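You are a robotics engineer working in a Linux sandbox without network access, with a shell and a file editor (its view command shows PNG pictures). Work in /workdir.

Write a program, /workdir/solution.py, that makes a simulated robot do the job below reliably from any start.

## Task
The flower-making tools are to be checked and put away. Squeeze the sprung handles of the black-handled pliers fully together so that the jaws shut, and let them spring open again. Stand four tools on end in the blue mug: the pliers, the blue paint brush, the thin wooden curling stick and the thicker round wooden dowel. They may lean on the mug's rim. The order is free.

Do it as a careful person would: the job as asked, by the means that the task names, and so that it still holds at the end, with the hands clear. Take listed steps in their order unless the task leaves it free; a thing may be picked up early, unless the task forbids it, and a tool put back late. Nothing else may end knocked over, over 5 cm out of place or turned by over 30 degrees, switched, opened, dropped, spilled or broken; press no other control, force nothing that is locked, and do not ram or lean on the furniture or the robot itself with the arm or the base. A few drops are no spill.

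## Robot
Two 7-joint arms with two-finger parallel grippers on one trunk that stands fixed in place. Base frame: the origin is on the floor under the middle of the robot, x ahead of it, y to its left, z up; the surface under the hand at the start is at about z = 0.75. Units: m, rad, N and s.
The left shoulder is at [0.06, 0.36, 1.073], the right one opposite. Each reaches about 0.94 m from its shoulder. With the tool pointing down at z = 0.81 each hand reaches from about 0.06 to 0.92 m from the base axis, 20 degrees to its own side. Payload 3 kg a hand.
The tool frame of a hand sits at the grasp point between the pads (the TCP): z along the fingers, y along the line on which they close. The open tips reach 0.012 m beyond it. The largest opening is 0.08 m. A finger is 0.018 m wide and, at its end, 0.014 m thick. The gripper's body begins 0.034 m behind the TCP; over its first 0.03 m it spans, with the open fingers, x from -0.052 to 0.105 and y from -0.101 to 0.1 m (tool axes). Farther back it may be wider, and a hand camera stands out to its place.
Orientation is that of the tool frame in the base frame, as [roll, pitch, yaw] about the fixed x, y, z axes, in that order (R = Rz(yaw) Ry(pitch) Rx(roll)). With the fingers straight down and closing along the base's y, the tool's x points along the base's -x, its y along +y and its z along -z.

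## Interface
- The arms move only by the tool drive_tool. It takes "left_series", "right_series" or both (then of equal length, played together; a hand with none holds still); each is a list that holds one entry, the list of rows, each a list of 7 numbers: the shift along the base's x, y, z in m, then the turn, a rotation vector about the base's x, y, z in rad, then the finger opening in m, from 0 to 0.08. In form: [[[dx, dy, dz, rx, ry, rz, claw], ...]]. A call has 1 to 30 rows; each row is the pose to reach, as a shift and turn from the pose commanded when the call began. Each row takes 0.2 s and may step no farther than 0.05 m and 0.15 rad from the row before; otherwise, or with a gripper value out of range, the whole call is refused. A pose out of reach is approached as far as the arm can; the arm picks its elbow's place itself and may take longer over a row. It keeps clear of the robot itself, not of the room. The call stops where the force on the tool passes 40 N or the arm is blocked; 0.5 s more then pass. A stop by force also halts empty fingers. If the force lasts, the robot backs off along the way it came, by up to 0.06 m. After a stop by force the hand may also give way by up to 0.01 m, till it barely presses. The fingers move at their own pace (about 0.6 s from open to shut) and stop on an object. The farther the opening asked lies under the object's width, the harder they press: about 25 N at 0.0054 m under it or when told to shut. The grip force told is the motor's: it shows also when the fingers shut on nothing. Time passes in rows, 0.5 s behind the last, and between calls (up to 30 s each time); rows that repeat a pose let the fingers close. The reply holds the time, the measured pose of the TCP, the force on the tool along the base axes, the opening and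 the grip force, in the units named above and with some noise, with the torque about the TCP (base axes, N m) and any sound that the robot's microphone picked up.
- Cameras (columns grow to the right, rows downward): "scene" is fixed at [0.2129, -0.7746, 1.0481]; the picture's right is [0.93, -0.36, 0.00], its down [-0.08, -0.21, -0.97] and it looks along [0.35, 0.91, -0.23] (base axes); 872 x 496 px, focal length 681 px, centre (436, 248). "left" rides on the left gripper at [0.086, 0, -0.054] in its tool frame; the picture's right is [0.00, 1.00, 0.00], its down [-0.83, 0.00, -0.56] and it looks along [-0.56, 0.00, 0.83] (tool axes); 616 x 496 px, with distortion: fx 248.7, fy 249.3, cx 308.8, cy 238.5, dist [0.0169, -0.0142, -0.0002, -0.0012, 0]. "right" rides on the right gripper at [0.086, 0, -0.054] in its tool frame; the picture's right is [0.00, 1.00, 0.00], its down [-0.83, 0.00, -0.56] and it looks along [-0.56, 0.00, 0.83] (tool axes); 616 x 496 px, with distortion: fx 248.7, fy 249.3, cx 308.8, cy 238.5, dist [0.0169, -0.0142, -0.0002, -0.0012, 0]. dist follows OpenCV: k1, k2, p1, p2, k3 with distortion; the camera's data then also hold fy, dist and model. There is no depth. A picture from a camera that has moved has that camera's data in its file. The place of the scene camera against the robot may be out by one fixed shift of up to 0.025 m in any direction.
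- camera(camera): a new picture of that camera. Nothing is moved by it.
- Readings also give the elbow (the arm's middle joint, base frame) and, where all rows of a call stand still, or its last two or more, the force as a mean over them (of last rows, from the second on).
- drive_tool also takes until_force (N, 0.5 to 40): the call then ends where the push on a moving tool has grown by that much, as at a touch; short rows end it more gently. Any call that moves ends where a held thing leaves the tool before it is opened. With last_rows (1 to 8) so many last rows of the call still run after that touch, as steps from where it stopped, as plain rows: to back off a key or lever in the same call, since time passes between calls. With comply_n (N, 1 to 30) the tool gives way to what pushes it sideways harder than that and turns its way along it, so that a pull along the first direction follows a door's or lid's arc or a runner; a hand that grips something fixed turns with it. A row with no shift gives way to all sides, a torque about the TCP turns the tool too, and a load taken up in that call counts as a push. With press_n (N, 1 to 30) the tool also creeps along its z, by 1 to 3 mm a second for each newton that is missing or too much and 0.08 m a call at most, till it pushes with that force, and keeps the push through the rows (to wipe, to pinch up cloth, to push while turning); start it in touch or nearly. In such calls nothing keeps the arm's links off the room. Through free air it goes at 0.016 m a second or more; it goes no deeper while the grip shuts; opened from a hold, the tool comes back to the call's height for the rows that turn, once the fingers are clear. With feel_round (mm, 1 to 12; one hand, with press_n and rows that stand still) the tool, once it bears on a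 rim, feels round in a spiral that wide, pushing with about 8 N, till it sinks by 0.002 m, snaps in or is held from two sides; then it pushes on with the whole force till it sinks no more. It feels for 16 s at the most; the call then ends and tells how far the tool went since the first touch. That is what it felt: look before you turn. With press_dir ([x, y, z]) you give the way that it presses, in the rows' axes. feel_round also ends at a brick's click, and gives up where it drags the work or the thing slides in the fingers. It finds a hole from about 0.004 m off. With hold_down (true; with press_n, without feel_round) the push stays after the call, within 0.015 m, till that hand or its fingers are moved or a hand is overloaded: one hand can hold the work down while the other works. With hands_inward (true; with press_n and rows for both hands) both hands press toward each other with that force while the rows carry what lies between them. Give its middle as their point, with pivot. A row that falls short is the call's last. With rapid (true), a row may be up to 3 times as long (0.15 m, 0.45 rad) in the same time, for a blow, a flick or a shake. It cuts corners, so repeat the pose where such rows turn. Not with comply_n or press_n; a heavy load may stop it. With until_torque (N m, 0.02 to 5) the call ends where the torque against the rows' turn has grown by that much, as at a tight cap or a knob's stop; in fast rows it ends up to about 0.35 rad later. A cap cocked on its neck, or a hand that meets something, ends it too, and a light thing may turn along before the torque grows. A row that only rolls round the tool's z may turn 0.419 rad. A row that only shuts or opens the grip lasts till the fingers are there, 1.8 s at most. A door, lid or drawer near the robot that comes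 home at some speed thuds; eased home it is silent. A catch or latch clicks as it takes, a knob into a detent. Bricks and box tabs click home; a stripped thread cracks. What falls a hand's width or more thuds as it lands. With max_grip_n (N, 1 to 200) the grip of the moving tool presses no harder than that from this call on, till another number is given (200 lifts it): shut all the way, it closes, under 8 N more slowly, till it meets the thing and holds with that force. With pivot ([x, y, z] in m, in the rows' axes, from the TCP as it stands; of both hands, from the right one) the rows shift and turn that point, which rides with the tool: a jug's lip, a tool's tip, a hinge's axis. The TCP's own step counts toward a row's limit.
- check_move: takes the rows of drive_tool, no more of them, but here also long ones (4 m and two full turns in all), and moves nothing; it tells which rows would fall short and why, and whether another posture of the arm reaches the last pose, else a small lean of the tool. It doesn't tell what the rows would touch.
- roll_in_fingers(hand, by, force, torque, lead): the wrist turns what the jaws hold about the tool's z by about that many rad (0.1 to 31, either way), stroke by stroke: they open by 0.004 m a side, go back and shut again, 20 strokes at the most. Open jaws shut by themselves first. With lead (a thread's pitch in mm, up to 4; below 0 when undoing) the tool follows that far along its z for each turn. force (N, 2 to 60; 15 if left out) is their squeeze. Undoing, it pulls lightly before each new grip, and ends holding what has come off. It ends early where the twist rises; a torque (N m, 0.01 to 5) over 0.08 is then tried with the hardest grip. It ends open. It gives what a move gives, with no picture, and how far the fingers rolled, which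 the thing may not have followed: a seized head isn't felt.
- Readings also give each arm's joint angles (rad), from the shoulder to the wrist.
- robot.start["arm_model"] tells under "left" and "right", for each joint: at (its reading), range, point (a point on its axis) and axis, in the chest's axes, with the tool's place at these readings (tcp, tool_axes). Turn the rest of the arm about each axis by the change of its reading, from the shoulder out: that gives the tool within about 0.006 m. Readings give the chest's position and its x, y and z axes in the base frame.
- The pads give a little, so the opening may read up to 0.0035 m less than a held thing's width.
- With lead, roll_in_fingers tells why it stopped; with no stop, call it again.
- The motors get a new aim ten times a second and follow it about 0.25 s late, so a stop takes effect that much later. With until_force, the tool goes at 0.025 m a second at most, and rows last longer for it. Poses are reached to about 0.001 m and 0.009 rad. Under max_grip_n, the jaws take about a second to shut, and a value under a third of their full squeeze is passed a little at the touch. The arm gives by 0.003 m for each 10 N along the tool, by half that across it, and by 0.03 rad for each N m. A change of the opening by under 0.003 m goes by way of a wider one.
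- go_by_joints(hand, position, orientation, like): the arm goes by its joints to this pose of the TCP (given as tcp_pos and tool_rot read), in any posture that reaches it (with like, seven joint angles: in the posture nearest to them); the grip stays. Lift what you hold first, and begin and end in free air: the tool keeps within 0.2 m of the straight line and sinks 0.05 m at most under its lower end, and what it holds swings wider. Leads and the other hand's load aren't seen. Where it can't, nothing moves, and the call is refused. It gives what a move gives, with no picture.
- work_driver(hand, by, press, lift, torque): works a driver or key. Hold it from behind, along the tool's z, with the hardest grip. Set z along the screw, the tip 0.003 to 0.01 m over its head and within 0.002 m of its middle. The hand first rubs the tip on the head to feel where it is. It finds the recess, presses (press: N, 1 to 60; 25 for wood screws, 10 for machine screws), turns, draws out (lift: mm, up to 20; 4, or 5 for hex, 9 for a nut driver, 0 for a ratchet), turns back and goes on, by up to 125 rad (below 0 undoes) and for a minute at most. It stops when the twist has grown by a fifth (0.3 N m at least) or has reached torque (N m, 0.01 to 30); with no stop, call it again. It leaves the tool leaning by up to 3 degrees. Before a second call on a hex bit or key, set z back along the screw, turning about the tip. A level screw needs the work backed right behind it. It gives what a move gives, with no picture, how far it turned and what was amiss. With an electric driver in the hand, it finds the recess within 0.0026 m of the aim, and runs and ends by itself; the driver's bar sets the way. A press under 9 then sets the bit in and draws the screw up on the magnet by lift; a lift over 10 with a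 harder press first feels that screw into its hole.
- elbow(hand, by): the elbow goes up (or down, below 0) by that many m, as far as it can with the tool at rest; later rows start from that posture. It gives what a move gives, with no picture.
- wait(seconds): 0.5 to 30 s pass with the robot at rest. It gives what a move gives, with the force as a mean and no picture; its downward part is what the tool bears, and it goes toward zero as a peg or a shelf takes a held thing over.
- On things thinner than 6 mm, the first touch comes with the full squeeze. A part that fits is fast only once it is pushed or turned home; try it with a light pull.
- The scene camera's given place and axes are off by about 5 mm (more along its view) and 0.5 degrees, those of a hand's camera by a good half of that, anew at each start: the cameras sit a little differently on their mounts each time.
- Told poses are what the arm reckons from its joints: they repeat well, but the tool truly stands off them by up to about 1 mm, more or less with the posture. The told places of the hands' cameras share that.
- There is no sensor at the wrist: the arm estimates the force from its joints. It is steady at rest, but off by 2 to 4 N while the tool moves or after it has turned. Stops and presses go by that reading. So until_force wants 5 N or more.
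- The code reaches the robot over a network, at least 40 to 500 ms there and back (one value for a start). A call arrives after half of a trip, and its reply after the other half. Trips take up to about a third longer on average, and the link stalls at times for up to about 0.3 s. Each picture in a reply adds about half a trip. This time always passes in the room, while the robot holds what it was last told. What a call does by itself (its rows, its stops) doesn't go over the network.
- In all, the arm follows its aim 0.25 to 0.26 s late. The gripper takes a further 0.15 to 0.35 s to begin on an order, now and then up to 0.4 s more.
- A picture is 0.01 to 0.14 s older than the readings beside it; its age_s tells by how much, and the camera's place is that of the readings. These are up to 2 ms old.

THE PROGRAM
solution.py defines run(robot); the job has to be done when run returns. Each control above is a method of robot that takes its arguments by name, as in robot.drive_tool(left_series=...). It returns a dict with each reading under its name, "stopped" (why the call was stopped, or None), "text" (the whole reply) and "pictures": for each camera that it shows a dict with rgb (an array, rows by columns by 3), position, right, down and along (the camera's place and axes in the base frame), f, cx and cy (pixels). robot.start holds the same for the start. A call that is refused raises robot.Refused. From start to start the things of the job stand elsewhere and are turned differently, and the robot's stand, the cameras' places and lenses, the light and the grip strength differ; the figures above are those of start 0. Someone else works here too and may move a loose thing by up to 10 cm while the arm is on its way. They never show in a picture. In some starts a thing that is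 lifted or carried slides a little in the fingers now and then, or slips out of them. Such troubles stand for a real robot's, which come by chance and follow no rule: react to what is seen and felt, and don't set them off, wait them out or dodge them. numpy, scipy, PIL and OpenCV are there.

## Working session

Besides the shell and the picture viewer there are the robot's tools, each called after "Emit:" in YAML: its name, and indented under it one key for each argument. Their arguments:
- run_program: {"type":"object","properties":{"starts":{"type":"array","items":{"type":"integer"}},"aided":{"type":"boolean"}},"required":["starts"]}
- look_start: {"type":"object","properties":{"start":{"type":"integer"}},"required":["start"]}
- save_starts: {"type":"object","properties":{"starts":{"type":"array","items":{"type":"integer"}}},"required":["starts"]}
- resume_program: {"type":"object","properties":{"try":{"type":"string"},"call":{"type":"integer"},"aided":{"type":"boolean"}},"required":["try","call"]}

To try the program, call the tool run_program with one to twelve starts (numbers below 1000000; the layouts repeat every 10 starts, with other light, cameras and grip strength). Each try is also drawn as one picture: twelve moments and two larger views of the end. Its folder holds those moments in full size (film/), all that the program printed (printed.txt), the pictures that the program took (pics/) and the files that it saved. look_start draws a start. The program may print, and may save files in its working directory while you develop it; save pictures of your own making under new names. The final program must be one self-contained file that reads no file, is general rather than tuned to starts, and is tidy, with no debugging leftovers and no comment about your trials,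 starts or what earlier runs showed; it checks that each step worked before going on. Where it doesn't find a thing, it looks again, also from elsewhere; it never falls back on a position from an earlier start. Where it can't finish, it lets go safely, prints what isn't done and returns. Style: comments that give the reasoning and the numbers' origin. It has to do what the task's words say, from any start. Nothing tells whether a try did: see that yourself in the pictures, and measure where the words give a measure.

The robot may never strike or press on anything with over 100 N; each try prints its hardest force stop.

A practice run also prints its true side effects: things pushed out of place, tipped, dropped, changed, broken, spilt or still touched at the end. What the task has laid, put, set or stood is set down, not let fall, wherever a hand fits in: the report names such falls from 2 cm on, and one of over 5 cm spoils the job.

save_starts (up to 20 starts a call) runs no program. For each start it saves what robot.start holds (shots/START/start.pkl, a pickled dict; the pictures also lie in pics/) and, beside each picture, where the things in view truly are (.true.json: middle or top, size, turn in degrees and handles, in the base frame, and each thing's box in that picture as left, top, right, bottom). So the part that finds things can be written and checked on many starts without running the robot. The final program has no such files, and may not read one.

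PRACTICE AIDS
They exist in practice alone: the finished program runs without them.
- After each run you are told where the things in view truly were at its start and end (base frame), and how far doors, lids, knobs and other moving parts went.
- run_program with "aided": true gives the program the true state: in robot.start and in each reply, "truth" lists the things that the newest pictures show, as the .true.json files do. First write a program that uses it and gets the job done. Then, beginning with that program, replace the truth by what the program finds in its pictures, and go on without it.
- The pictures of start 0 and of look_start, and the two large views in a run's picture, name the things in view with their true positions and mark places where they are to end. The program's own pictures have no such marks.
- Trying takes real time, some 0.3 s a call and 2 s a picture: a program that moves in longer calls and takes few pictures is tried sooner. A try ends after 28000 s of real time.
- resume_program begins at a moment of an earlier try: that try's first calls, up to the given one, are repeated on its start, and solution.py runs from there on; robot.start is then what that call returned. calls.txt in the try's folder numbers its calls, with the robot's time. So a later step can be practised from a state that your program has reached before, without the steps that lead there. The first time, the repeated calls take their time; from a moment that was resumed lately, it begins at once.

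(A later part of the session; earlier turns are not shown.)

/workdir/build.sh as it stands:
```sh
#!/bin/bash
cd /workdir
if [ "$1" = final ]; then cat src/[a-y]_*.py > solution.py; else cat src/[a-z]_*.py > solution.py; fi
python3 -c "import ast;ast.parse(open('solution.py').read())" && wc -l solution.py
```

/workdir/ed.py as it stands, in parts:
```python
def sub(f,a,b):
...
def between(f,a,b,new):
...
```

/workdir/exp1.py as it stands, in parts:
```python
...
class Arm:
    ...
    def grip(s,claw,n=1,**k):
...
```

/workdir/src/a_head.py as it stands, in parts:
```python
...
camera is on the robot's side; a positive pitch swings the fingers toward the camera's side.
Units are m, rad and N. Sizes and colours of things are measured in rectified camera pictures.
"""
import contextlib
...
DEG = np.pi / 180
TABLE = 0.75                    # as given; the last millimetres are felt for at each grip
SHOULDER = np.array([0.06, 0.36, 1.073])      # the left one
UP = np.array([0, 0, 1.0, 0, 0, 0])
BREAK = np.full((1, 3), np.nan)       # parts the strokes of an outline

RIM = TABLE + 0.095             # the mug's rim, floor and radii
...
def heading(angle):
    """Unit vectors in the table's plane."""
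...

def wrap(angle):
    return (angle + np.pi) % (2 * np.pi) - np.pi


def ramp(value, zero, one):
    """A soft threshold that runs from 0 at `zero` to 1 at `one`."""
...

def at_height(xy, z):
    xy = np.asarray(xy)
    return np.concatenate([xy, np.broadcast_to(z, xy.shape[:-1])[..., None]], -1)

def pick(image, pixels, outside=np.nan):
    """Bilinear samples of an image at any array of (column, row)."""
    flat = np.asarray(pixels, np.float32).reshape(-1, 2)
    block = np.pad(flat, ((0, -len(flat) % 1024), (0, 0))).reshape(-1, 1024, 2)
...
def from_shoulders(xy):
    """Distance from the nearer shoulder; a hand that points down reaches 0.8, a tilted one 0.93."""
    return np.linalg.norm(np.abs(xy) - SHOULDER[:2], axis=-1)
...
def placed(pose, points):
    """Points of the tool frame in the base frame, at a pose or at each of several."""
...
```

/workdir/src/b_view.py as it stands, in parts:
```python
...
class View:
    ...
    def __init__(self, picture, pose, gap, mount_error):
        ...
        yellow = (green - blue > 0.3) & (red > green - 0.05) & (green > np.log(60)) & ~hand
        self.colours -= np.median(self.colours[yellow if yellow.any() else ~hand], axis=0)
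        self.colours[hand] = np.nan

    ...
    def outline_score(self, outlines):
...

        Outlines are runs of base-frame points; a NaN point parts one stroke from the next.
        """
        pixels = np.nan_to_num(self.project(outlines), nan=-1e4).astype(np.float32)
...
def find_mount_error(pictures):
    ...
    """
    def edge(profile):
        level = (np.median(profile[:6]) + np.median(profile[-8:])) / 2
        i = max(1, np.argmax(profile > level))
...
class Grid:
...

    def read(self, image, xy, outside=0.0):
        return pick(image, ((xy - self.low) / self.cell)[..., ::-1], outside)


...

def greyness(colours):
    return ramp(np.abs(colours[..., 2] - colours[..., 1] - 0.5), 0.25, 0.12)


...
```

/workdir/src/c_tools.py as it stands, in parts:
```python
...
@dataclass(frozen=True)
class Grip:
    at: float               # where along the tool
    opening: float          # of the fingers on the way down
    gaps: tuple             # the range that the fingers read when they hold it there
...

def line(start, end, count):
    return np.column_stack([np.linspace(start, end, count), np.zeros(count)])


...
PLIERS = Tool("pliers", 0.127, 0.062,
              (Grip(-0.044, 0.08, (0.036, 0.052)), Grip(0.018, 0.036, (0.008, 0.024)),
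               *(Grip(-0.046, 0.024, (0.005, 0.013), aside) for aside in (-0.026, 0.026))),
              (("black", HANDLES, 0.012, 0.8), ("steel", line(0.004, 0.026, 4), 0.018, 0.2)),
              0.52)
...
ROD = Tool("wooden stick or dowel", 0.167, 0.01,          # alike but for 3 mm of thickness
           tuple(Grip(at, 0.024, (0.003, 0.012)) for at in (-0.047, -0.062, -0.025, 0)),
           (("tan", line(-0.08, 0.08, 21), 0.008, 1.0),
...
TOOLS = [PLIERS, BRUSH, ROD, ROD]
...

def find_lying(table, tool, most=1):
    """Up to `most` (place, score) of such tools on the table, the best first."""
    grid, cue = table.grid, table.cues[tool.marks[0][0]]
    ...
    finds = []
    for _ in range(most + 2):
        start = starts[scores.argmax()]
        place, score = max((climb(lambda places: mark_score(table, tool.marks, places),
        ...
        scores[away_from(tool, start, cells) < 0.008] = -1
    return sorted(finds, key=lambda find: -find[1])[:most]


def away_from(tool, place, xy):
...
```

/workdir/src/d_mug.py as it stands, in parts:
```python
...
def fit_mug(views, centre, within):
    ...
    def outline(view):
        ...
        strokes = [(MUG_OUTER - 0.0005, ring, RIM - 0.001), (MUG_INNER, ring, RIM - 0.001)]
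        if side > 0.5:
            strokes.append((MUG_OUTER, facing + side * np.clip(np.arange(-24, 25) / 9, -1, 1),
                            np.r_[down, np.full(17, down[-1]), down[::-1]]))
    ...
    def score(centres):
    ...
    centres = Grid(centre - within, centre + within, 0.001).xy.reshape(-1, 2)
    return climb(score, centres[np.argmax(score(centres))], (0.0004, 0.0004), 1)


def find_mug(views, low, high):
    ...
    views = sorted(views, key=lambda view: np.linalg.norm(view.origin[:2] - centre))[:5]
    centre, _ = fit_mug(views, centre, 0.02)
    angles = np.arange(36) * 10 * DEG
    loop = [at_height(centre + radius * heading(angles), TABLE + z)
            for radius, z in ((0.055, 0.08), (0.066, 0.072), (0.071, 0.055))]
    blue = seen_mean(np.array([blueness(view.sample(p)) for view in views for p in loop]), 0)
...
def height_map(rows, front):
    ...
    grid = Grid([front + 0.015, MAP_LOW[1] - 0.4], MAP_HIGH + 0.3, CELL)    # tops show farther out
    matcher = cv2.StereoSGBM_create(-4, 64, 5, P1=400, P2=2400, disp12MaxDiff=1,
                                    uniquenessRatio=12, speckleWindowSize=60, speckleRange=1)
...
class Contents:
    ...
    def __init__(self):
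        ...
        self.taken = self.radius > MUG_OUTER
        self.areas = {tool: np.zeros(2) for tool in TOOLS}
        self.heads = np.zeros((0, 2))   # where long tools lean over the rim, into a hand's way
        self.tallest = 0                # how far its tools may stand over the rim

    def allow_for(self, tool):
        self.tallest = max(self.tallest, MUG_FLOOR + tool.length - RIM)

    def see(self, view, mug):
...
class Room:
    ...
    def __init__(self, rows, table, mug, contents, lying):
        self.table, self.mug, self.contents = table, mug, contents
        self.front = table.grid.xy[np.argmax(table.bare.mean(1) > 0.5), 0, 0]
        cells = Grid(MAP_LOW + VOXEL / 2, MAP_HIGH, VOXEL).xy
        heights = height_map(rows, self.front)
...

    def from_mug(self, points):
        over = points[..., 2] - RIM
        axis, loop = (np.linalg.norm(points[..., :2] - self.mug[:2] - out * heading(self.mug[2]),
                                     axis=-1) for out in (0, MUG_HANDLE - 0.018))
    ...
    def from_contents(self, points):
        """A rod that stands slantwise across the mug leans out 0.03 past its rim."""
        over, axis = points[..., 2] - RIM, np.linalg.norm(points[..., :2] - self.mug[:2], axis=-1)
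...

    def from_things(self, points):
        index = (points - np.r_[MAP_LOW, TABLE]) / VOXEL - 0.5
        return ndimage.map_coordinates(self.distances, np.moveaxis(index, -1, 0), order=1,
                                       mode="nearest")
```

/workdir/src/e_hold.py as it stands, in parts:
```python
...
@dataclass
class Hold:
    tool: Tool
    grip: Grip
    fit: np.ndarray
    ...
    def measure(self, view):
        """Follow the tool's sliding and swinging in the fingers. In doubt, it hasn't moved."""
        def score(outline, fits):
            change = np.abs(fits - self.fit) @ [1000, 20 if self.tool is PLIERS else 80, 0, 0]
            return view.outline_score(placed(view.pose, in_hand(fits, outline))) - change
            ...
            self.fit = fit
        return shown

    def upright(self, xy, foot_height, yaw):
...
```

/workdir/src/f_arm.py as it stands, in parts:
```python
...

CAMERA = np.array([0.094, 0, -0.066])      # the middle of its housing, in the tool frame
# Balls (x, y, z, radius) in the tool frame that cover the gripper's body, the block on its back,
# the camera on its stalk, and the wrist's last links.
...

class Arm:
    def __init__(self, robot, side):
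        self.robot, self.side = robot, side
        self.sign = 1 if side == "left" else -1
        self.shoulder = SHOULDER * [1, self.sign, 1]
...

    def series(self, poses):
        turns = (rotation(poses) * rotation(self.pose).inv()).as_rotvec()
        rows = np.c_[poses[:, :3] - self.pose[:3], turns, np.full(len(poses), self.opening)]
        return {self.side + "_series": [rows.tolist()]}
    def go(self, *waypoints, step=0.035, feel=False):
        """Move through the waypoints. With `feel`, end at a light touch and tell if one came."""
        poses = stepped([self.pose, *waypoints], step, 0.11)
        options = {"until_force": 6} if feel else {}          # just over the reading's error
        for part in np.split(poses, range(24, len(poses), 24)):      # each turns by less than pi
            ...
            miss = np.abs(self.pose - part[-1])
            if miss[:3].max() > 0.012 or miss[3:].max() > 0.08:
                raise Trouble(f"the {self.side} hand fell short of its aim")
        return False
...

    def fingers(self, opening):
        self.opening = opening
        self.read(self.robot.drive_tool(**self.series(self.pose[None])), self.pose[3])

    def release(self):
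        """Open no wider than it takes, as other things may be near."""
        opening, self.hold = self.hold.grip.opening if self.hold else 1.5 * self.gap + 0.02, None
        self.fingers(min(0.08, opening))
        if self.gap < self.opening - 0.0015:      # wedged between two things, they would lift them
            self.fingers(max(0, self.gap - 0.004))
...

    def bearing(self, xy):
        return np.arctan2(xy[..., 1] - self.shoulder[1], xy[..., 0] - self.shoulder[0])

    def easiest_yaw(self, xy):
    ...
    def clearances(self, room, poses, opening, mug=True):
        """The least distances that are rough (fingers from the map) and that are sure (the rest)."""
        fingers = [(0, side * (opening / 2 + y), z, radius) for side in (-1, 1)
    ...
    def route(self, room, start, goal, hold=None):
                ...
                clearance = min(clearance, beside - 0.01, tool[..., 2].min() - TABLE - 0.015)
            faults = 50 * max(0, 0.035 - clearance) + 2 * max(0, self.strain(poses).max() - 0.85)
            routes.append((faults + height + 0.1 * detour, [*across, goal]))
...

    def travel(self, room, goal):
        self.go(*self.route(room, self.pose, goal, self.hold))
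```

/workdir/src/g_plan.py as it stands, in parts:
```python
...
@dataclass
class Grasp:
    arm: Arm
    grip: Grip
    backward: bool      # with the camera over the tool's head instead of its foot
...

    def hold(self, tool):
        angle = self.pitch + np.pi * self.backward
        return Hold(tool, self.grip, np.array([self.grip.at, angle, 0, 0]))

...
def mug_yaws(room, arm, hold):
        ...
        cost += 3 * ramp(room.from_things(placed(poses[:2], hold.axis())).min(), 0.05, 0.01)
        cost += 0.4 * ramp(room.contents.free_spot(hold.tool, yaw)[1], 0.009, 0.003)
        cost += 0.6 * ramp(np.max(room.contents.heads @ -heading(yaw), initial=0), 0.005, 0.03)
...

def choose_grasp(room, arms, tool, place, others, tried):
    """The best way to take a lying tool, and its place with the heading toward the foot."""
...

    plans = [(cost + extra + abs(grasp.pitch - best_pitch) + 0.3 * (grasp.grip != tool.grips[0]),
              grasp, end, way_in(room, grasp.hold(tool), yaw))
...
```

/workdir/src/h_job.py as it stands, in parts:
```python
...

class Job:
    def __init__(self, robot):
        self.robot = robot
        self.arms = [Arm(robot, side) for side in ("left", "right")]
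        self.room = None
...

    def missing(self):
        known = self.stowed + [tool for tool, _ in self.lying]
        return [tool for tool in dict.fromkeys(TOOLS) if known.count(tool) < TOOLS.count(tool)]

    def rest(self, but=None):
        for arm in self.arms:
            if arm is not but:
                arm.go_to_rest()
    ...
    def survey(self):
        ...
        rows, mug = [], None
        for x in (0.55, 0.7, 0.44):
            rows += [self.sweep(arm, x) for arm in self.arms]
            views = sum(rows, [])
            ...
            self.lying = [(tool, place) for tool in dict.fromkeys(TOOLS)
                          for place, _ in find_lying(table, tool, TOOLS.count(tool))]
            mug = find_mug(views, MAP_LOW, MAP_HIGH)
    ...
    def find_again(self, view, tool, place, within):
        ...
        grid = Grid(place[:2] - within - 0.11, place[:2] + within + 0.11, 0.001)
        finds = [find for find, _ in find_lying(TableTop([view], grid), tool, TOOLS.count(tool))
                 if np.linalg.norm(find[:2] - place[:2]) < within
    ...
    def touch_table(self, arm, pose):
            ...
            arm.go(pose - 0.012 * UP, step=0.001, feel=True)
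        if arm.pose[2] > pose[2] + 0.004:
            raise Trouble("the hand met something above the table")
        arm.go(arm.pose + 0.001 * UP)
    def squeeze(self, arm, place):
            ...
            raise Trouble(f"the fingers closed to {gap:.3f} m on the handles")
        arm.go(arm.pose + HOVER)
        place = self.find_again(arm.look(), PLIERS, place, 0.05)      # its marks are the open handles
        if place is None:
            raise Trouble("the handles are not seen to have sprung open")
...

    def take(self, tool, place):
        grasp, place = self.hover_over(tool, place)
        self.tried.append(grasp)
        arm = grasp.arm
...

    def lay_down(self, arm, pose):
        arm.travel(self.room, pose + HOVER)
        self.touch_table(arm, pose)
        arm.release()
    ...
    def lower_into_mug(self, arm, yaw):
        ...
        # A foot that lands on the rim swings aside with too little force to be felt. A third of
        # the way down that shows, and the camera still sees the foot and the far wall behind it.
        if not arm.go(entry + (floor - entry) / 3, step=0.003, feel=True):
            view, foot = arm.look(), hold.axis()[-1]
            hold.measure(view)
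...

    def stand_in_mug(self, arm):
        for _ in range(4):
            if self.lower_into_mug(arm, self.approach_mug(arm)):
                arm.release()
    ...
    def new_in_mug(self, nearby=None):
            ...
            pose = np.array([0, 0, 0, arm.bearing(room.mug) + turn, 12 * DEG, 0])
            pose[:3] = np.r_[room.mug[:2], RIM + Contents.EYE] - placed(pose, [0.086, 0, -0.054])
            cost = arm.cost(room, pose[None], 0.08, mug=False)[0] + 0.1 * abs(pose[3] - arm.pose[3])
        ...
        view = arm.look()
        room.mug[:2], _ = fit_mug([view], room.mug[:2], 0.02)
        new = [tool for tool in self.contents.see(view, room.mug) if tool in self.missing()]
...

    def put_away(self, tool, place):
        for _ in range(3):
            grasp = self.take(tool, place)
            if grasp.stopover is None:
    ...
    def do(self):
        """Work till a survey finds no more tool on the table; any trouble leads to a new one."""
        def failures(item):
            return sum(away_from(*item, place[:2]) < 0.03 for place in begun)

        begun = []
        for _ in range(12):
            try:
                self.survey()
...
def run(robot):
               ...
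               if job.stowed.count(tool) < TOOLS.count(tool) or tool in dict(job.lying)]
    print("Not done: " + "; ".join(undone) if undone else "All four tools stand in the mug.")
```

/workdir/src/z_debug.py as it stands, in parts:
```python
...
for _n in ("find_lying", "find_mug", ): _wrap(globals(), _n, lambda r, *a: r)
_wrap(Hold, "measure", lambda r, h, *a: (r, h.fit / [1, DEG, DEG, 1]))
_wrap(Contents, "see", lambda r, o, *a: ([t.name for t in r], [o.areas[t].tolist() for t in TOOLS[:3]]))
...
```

View /workdir/runs/019_start4/film.png

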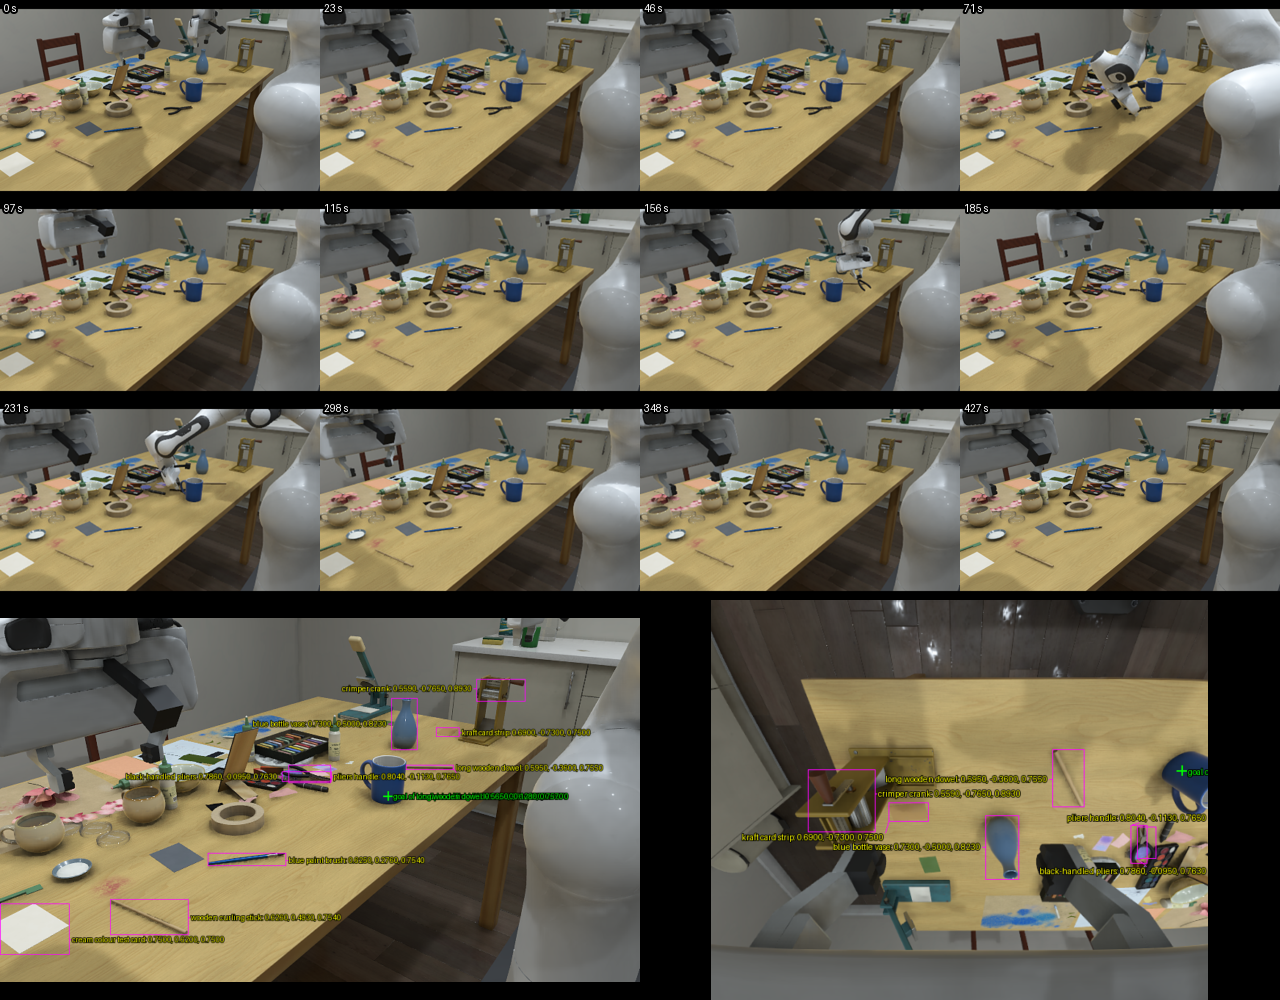

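```bash
cd /workdir && rm -rf src_019 && cp -r src src_019 && cat > /tmp/e.py <<'EOF'
import sys; sys.path.insert(0,'/workdir')
from ed import *
# ---- head
sub('a_head.py','''Units are m, rad and N. Sizes and colours of things are measured in rectified camera pictures.
''','''Units are m, rad and N. The robot's sizes come from its description and its arm model; the sizes
and colours of the tools and the mug are measured in camera pictures. Costs only rank the choices:
0 is at ease, and 1 is about as bad as a joint at its limit.
''')
sub('a_head.py','''UP = np.array([0, 0, 1.0, 0, 0, 0])
BREAK = np.full((1, 3), np.nan)       # parts the strokes of an outline
''','''UP = np.array([0, 0, 1.0, 0, 0, 0])           # as a change of pose
BREAK = np.full((1, 3), np.nan)               # parts the strokes of an outline
''')
sub('a_head.py','''def wrap(angle):
''','''def wrap(angle):
    """The same angle between -pi and pi."""
''')
sub('a_head.py','''def at_height(xy, z):
''','''def at_height(xy, z):
    """Points of the plane with a third coordinate added."""
''')
sub('a_head.py','''    """Bilinear samples of an image at any array of (column, row)."""
''','''    """Bilinear samples of an image at any array of (column, row); OpenCV wants them in a block."""
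''')
sub('a_head.py','''    """Distance from the nearer shoulder; a hand that points down reaches 0.8, a tilted one 0.93."""''',
'''    """Distance from the nearer shoulder; a hand reaches 0.8 pointing down, and 0.93 tilted."""''')
# ---- view
sub('b_view.py','''        self.colours -= np.median(self.colours[yellow if yellow.any() else ~hand], axis=0)
''','''        table = yellow if yellow.any() else ~hand
        self.colours -= np.median(self.colours[table], axis=0)
''')
sub('b_view.py','''        Outlines are runs of base-frame points; a NaN point parts one stroke from the next.
''','''        Outlines are runs of base-frame points; a NaN point parts one stroke from the next. An edge
        counts fully along the outline, and not at all from 30 degrees across it.
''')
sub('b_view.py','''    def edge(profile):
''','''    def edge(profile):                  # where it is halfway from dark to bright
''')
sub('b_view.py','''    def read(self, image, xy, outside=0.0):
''','''    def read(self, image, xy, outside=0.0):
        """An image of these cells, sampled at base-frame places."""
''')
sub('b_view.py','''def greyness(colours):
''','''def greyness(colours):
    """1 for what has no hue, like the mug's inside."""
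''')
# ---- tools
sub('c_tools.py','''class Grip:
''','''class Grip:
    """A place at which a tool can be held."""
''')
sub('c_tools.py','''def line(start, end, count):
''','''def line(start, end, count):
    """Points along a tool's middle line."""
''')
sub('c_tools.py','''    """Up to `most` (place, score) of such tools on the table, the best first."""''','''    """The places of up to `most` such tools on the table, the clearest first."""''')
sub('c_tools.py','def find_lying(table, tool, most=1):','def find_lying(table, tool, most):')
sub('c_tools.py','''    for _ in range(most + 2):
''','''    for _ in range(most + 2):                             # the coarse ranking may be a little out
''')
sub('c_tools.py','''    return sorted(finds, key=lambda find: -find[1])[:most]
''','''    return [place for place, _ in sorted(finds, key=lambda find: -find[1])[:most]]
''')
sub('h_job.py','for place, _ in find_lying(','for place in find_lying(')
sub('h_job.py','[find for find, _ in find_lying(','[find for find in find_lying(')
# ---- mug
sub('d_mug.py','''(0.0004, 0.0004), 1)
''','''(0.0004, 0.0004), 1)[0]
''')
sub('d_mug.py','centre, _ = fit_mug(','centre = fit_mug(')
sub('h_job.py','room.mug[:2], _ = fit_mug(','room.mug[:2] = fit_mug(')
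sub('d_mug.py','''        if side > 0.5:
''','''        if side > 0.5:                  # from straight above no wall shows
''')
sub('d_mug.py','''    loop = [at_height(centre + radius * heading(angles), TABLE + z)
''','''    loop = [at_height(centre + radius * heading(angles), TABLE + z)       # the handle's upper half
''')
sub('d_mug.py','''    matcher = cv2''','''    # 64 cells of shift cover the height of a bottle; P1 and P2 ask for fairly smooth surfaces.
    matcher = cv2''')
sub('d_mug.py','''        self.areas = {tool: np.zeros(2) for tool in TOOLS}
''','''        self.areas = {tool: np.zeros(2) for tool in TOOLS}        # cells on the lip, and in all
''')
sub('d_mug.py','''    def allow_for(self, tool):
''','''    def allow_for(self, tool):
        """Keep room over the mug for a tool that is in it, or may be."""
''')
sub('d_mug.py','''    def from_mug(self, points):
''','''    def from_mug(self, points):
        """Distance from the mug, as one cylinder for its body and one for its handle."""
''')
sub('d_mug.py','''        """A rod that stands slantwise across the mug leans out 0.03 past its rim."""''','''        """Distance from the mug's tools; a rod that stands slantwise leans 0.03 past the rim."""''')
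sub('d_mug.py','''    def from_things(self, points):
''','''    def from_things(self, points):
        """Distance from all else that stands on the table."""
''')
sub('d_mug.py','''        self.front = table.grid.xy[np.argmax(table.bare.mean(1) > 0.5), 0, 0]
''','''        self.front = table.grid.xy[np.argmax(table.bare.mean(1) > 0.5), 0, 0]     # the table's edge
''')
# ---- hold
sub('e_hold.py','''class Hold:
''','''class Hold:
    """A tool in the fingers, and how it sits there (see `in_hand`)."""
''')
sub('e_hold.py','''        def score(outline, fits):
''','''        def score(outline, fits):       # a change must be worth a pixel for each mm that it slid
''')
sub('e_hold.py','''        return shown
''','')
# ---- arm
sub('f_arm.py','''CAMERA = np.array([0.094, 0, -0.066])      # the middle of its housing, in the tool frame
''','''LENS = np.array([0.086, 0, -0.054])        # in the tool frame, as given
CAMERA = np.array([0.094, 0, -0.066])      # the middle of its housing
''')
sub('h_job.py','placed(pose, [0.086, 0, -0.054])','placed(pose, LENS)')
sub('f_arm.py','''class Arm:
''','''class Arm:
    """Moves one hand, and judges which poses it can take."""

''')
sub('f_arm.py','''    def series(self, poses):
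''','''    def series(self, poses):
        """Poses as the rows that drive_tool and check_move take."""
''')
sub('f_arm.py','''        poses = stepped([self.pose, *waypoints], step, 0.11)
''','''        poses = stepped([self.pose, *waypoints], step, 0.11)  # about 3/4 of what a row may do
''')
sub('f_arm.py','''            if miss[:3].max() > 0.012 or miss[3:].max() > 0.08:
''','''            if miss[:3].max() > 0.012 or miss[3:].max() > 0.08:      # ten times the arm's error
''')
sub('f_arm.py','''    def fingers(self, opening):
''','''    def fingers(self, opening):
        """Open or shut with the hand at rest; the row lasts till the fingers are there."""
''')
between('f_arm.py','''        """Open no wider than it takes''','''        if self.gap < self.opening''','''        """Open no wider than it takes, as other things may be near; sprung handles need more."""
        opening = self.hold.grip.opening if self.hold else min(0.08, 1.5 * self.gap + 0.02)
        self.hold = None
        self.fingers(opening)
''')
sub('f_arm.py','''    def bearing(self, xy):
''','''    def bearing(self, xy):
        """The heading from the shoulder to a place."""
''')
sub('f_arm.py','''        """The least distances that are rough (fingers from the map) and that are sure (the rest)."""''',
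'''        """The least distances at each pose: rough (fingers from the map) and sure (all else)."""''')
sub('f_arm.py','''    def travel(self, room, goal):
''','''    def travel(self, room, goal):
        """Go to a pose over whatever stands between."""
''')
sub('f_arm.py','''            faults = 50''','''            # 0.035 covers the map's error; to lack 0.01 of that is worse than any height.
            faults = 50''')
# ---- plan
sub('g_plan.py','''class Grasp:
''','''class Grasp:
    """A way to take a lying tool."""
''')
sub('g_plan.py','''    def hold(self, tool):
''','''    def hold(self, tool):
        """How the tool will sit in the fingers."""
''')
sub('g_plan.py','''        cost += 0.4 * ramp(room.contents''','''        # The foot wants a free way down, and the hand no tool's head leaning toward it.
        cost += 0.4 * ramp(room.contents''')
between('g_plan.py','def choose_grasp','    plans = [','''def possible_takes(room, arms, tool, place, others, tried):
    """Each (cost, grasp, place) by which a hand gets at a lying tool. Rods stand on either end."""
    ends = [place, place + [0, 0, np.pi]] if tool is ROD else [place]
    pitches = np.arange(0, 41, 10) * DEG                  # beyond, the hand's back meets the table
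    slants = np.array([(0, 0), (-6, 0), (6, 0), (0, -25), (0, 25)]) * DEG     # more would miss it
    takes = []
    for end, *choice, slant in itertools.product(ends, arms, tool.grips, (False, True), pitches,
                                                 slants):
        grasp = Grasp(*choice, *slant)
        if tried.count(grasp) > 2 or slant.any() and grasp.grip == PLIERS.grips[0]:
            continue
        cost = grasp.cost(room, end[None])[0] + np.abs(slant) @ [4, 3]
        cost += 0.15 * tried.count(grasp) ** 3            # once may be chance, twice hardly
        tips = placed(grasp.pose(end), np.outer([-1, 1], [0, grasp.grip.opening / 2 + 0.007, 0]))
        cost += sum(3 * (away_from(other, at, tips[:, :2]).min() < other.width / 2 + 0.012)
                    for other, at in others)
        if np.isfinite(cost):
            takes.append((cost, grasp, end))
    return takes


def choose_grasp(room, arms, tool, place, others, tried):
    """The best way to take a lying tool, and its place with the heading toward the foot."""
    yaws = {}

    def to_mug(grasp):
        key = grasp.arm, grasp.grip, grasp.pitch
        if key not in yaws:
            yaws[key] = mug_yaws(room, grasp.arm, grasp.hold(tool)) + [(np.inf, 0)]
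        return yaws[key]

    # The more the hand is pitched at the grip, the less it has to be at the mug.
    best_pitch = (30 if tool is PLIERS else 40) * DEG
    takes = possible_takes(room, arms, tool, place, others, tried)
''')
# ---- job
sub('h_job.py','''class Job:
''','''class Job:
    """The steps, each with its check, and what is known of the work so far."""

''')
sub('h_job.py','''    def missing(self):
''','''    def missing(self):
        """The kinds of tool of which one is known neither on the table nor in the mug."""
''')
sub('h_job.py','''    def rest(self, but=None):
''','''    def rest(self, but=None):
        """One hand works at a time; the other waits at its own side."""
''')
sub('h_job.py','''        for x in (0.55, 0.7, 0.44):
''','''        for x in (0.55, 0.7, 0.44):           # over the middle of the arms' reach, far and near
''')
sub('h_job.py','''        arm.go(arm.pose + HOVER)
        place = self.find_again(arm.look(), PLIERS, place, 0.05)      # its marks are the open handles
''','''        arm.go(arm.pose + HOVER)
        place = self.find_again(arm.look(), PLIERS, place, 0.05)      # known by the open handles
''')
sub('h_job.py','''        if arm.pose[2] > pose[2] + 0.004:
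''','''        if arm.pose[2] > pose[2] + 0.004:                 # the pads would shut over a tool's axis
''')
sub('h_job.py','''    def take(self, tool, place):
''','''    def take(self, tool, place):
        """Grip a lying tool, the pliers after their check; gives the grasp."""
''')
sub('h_job.py','''    def lay_down(self, arm, pose):
''','''    def lay_down(self, arm, pose):
        """With the fingertips on the table as at the grip, the tool lies there too."""
''')
sub('h_job.py','''        # the way down that shows, and the camera still sees the foot and the far wall behind it.
''','''        # the way down that shows, and the camera still sees the foot and the far wall behind it.
        # If three quarters of that wall aren't grey, the mug is not there any more.
''')
sub('h_job.py','''    def stand_in_mug(self, arm):
''','''    def stand_in_mug(self, arm):
        """Let go only with the foot on the mug's floor, and back off along the fingers."""
''')
sub('h_job.py','''    def put_away(self, tool, place):
''','''    def put_away(self, tool, place):
        """Bring a tool from the table into the mug, by way of stopovers if need be."""
''')
sub('h_job.py','''        def failures(item):
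''','''        def failures(item):                   # how often a tool has been left where it lies
''')
sub('h_job.py','''        for _ in range(12):
''','''        for _ in range(3 * len(TOOLS)):       # three rounds for each
''')
sub('h_job.py','''    print("Not done: " + "; ".join(undone) if undone else "All four tools stand in the mug.")
''','''    if undone:
        print(f"Not done, or not seen to be done: {'; '.join(undone)}.")
    else:
        print("The pliers shut and sprang open, and all four tools stand in the mug.")
''')
sub('z_debug.py','lambda r, h, *a: (r, h.fit','lambda r, h, *a: (999., h.fit')
EOF
python3 /tmp/e.py && ./build.sh final && awk 'length>100{print FILENAME":"FNR": "length}' solution.py; python3 - <<'EOF'
import ast,re,collections
s=open('/workdir/solution.py').read(); t=ast.parse(s)
names=collections.Counter(re.findall(r'[A-Za-z_]\w*',s))
used={n.id for n in ast.walk(t) if isinstance(n,ast.Name) and isinstance(n.ctx,ast.Load)}|{n.attr for n in ast.walk(t) if isinstance(n,ast.Attribute) and isinstance(n.ctx,ast.Load)}
for n in ast.walk(t):
    if isinstance(n,(ast.FunctionDef,ast.ClassDef)) and n.name not in used and not n.name.startswith('__'): print('unused def',n.name)
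    if isinstance(n,ast.Attribute) and isinstance(n.ctx,ast.Store) and n.attr not in used: print('unused attr',n.attr)
    if isinstance(n,ast.FunctionDef):
        L={m.id for m in ast.walk(n) if isinstance(m,ast.Name) and isinstance(m.ctx,ast.Load)}
        for m in ast.walk(n):
            if isinstance(m,ast.Name) and isinstance(m.ctx,ast.Store) and m.id not in L and m.id!='_': print('unused local',n.name,m.id)
            if isinstance(m,ast.arg) and m.arg not in L and m.arg!='self': print('unused arg',n.name,m.arg)
for n in t.body:
    if isinstance(n,ast.Assign):
        for m in ast.walk(n.targets[0]):
            if isinstance(m,ast.Name) and m.id not in used: print('unused const',m.id)
EOF
grep -n -i "start \|trial\|earlier run\|debug\|open(" solution.py | cut -c1-130
```

```text
1338 solution.py
87:        trials = start + offsets / 2 ** level
88:        scores = score(trials)
89:        start = trials[np.argmax(scores)]
371:        start = starts[scores.argmax()]
373:                                  start + [0, 0, turn], (0.003, 0.003, 2 * DEG))
682:                          for score in scores for start in fits[np.argsort(score(fits))[-3:]]),
```

```bash
cd /workdir && sed -i 's/trials = start + offsets/points = start + offsets/; s/scores = score(trials)/scores = score(points)/; s/start = trials\[np/start = points[np/' src/a_head.py && ./build.sh final && sed -n 80,92p solution.py
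```

```text
1338 solution.py
    return cv2.getStructuringElement(cv2.MORPH_ELLIPSE, (2 * round(radius / cell) + 1,) * 2)


def climb(score, start, steps, rounds=4):
    """Maximise a vectorised score on ever finer lattices; gives the best point and its score."""
    offsets = lattice(*[np.arange(-2, 3) * step for step in steps])
    for level in range(rounds):
        points = start + offsets / 2 ** level
        scores = score(points)
        start = points[np.argmax(scores)]
    return start, float(scores.max())
```

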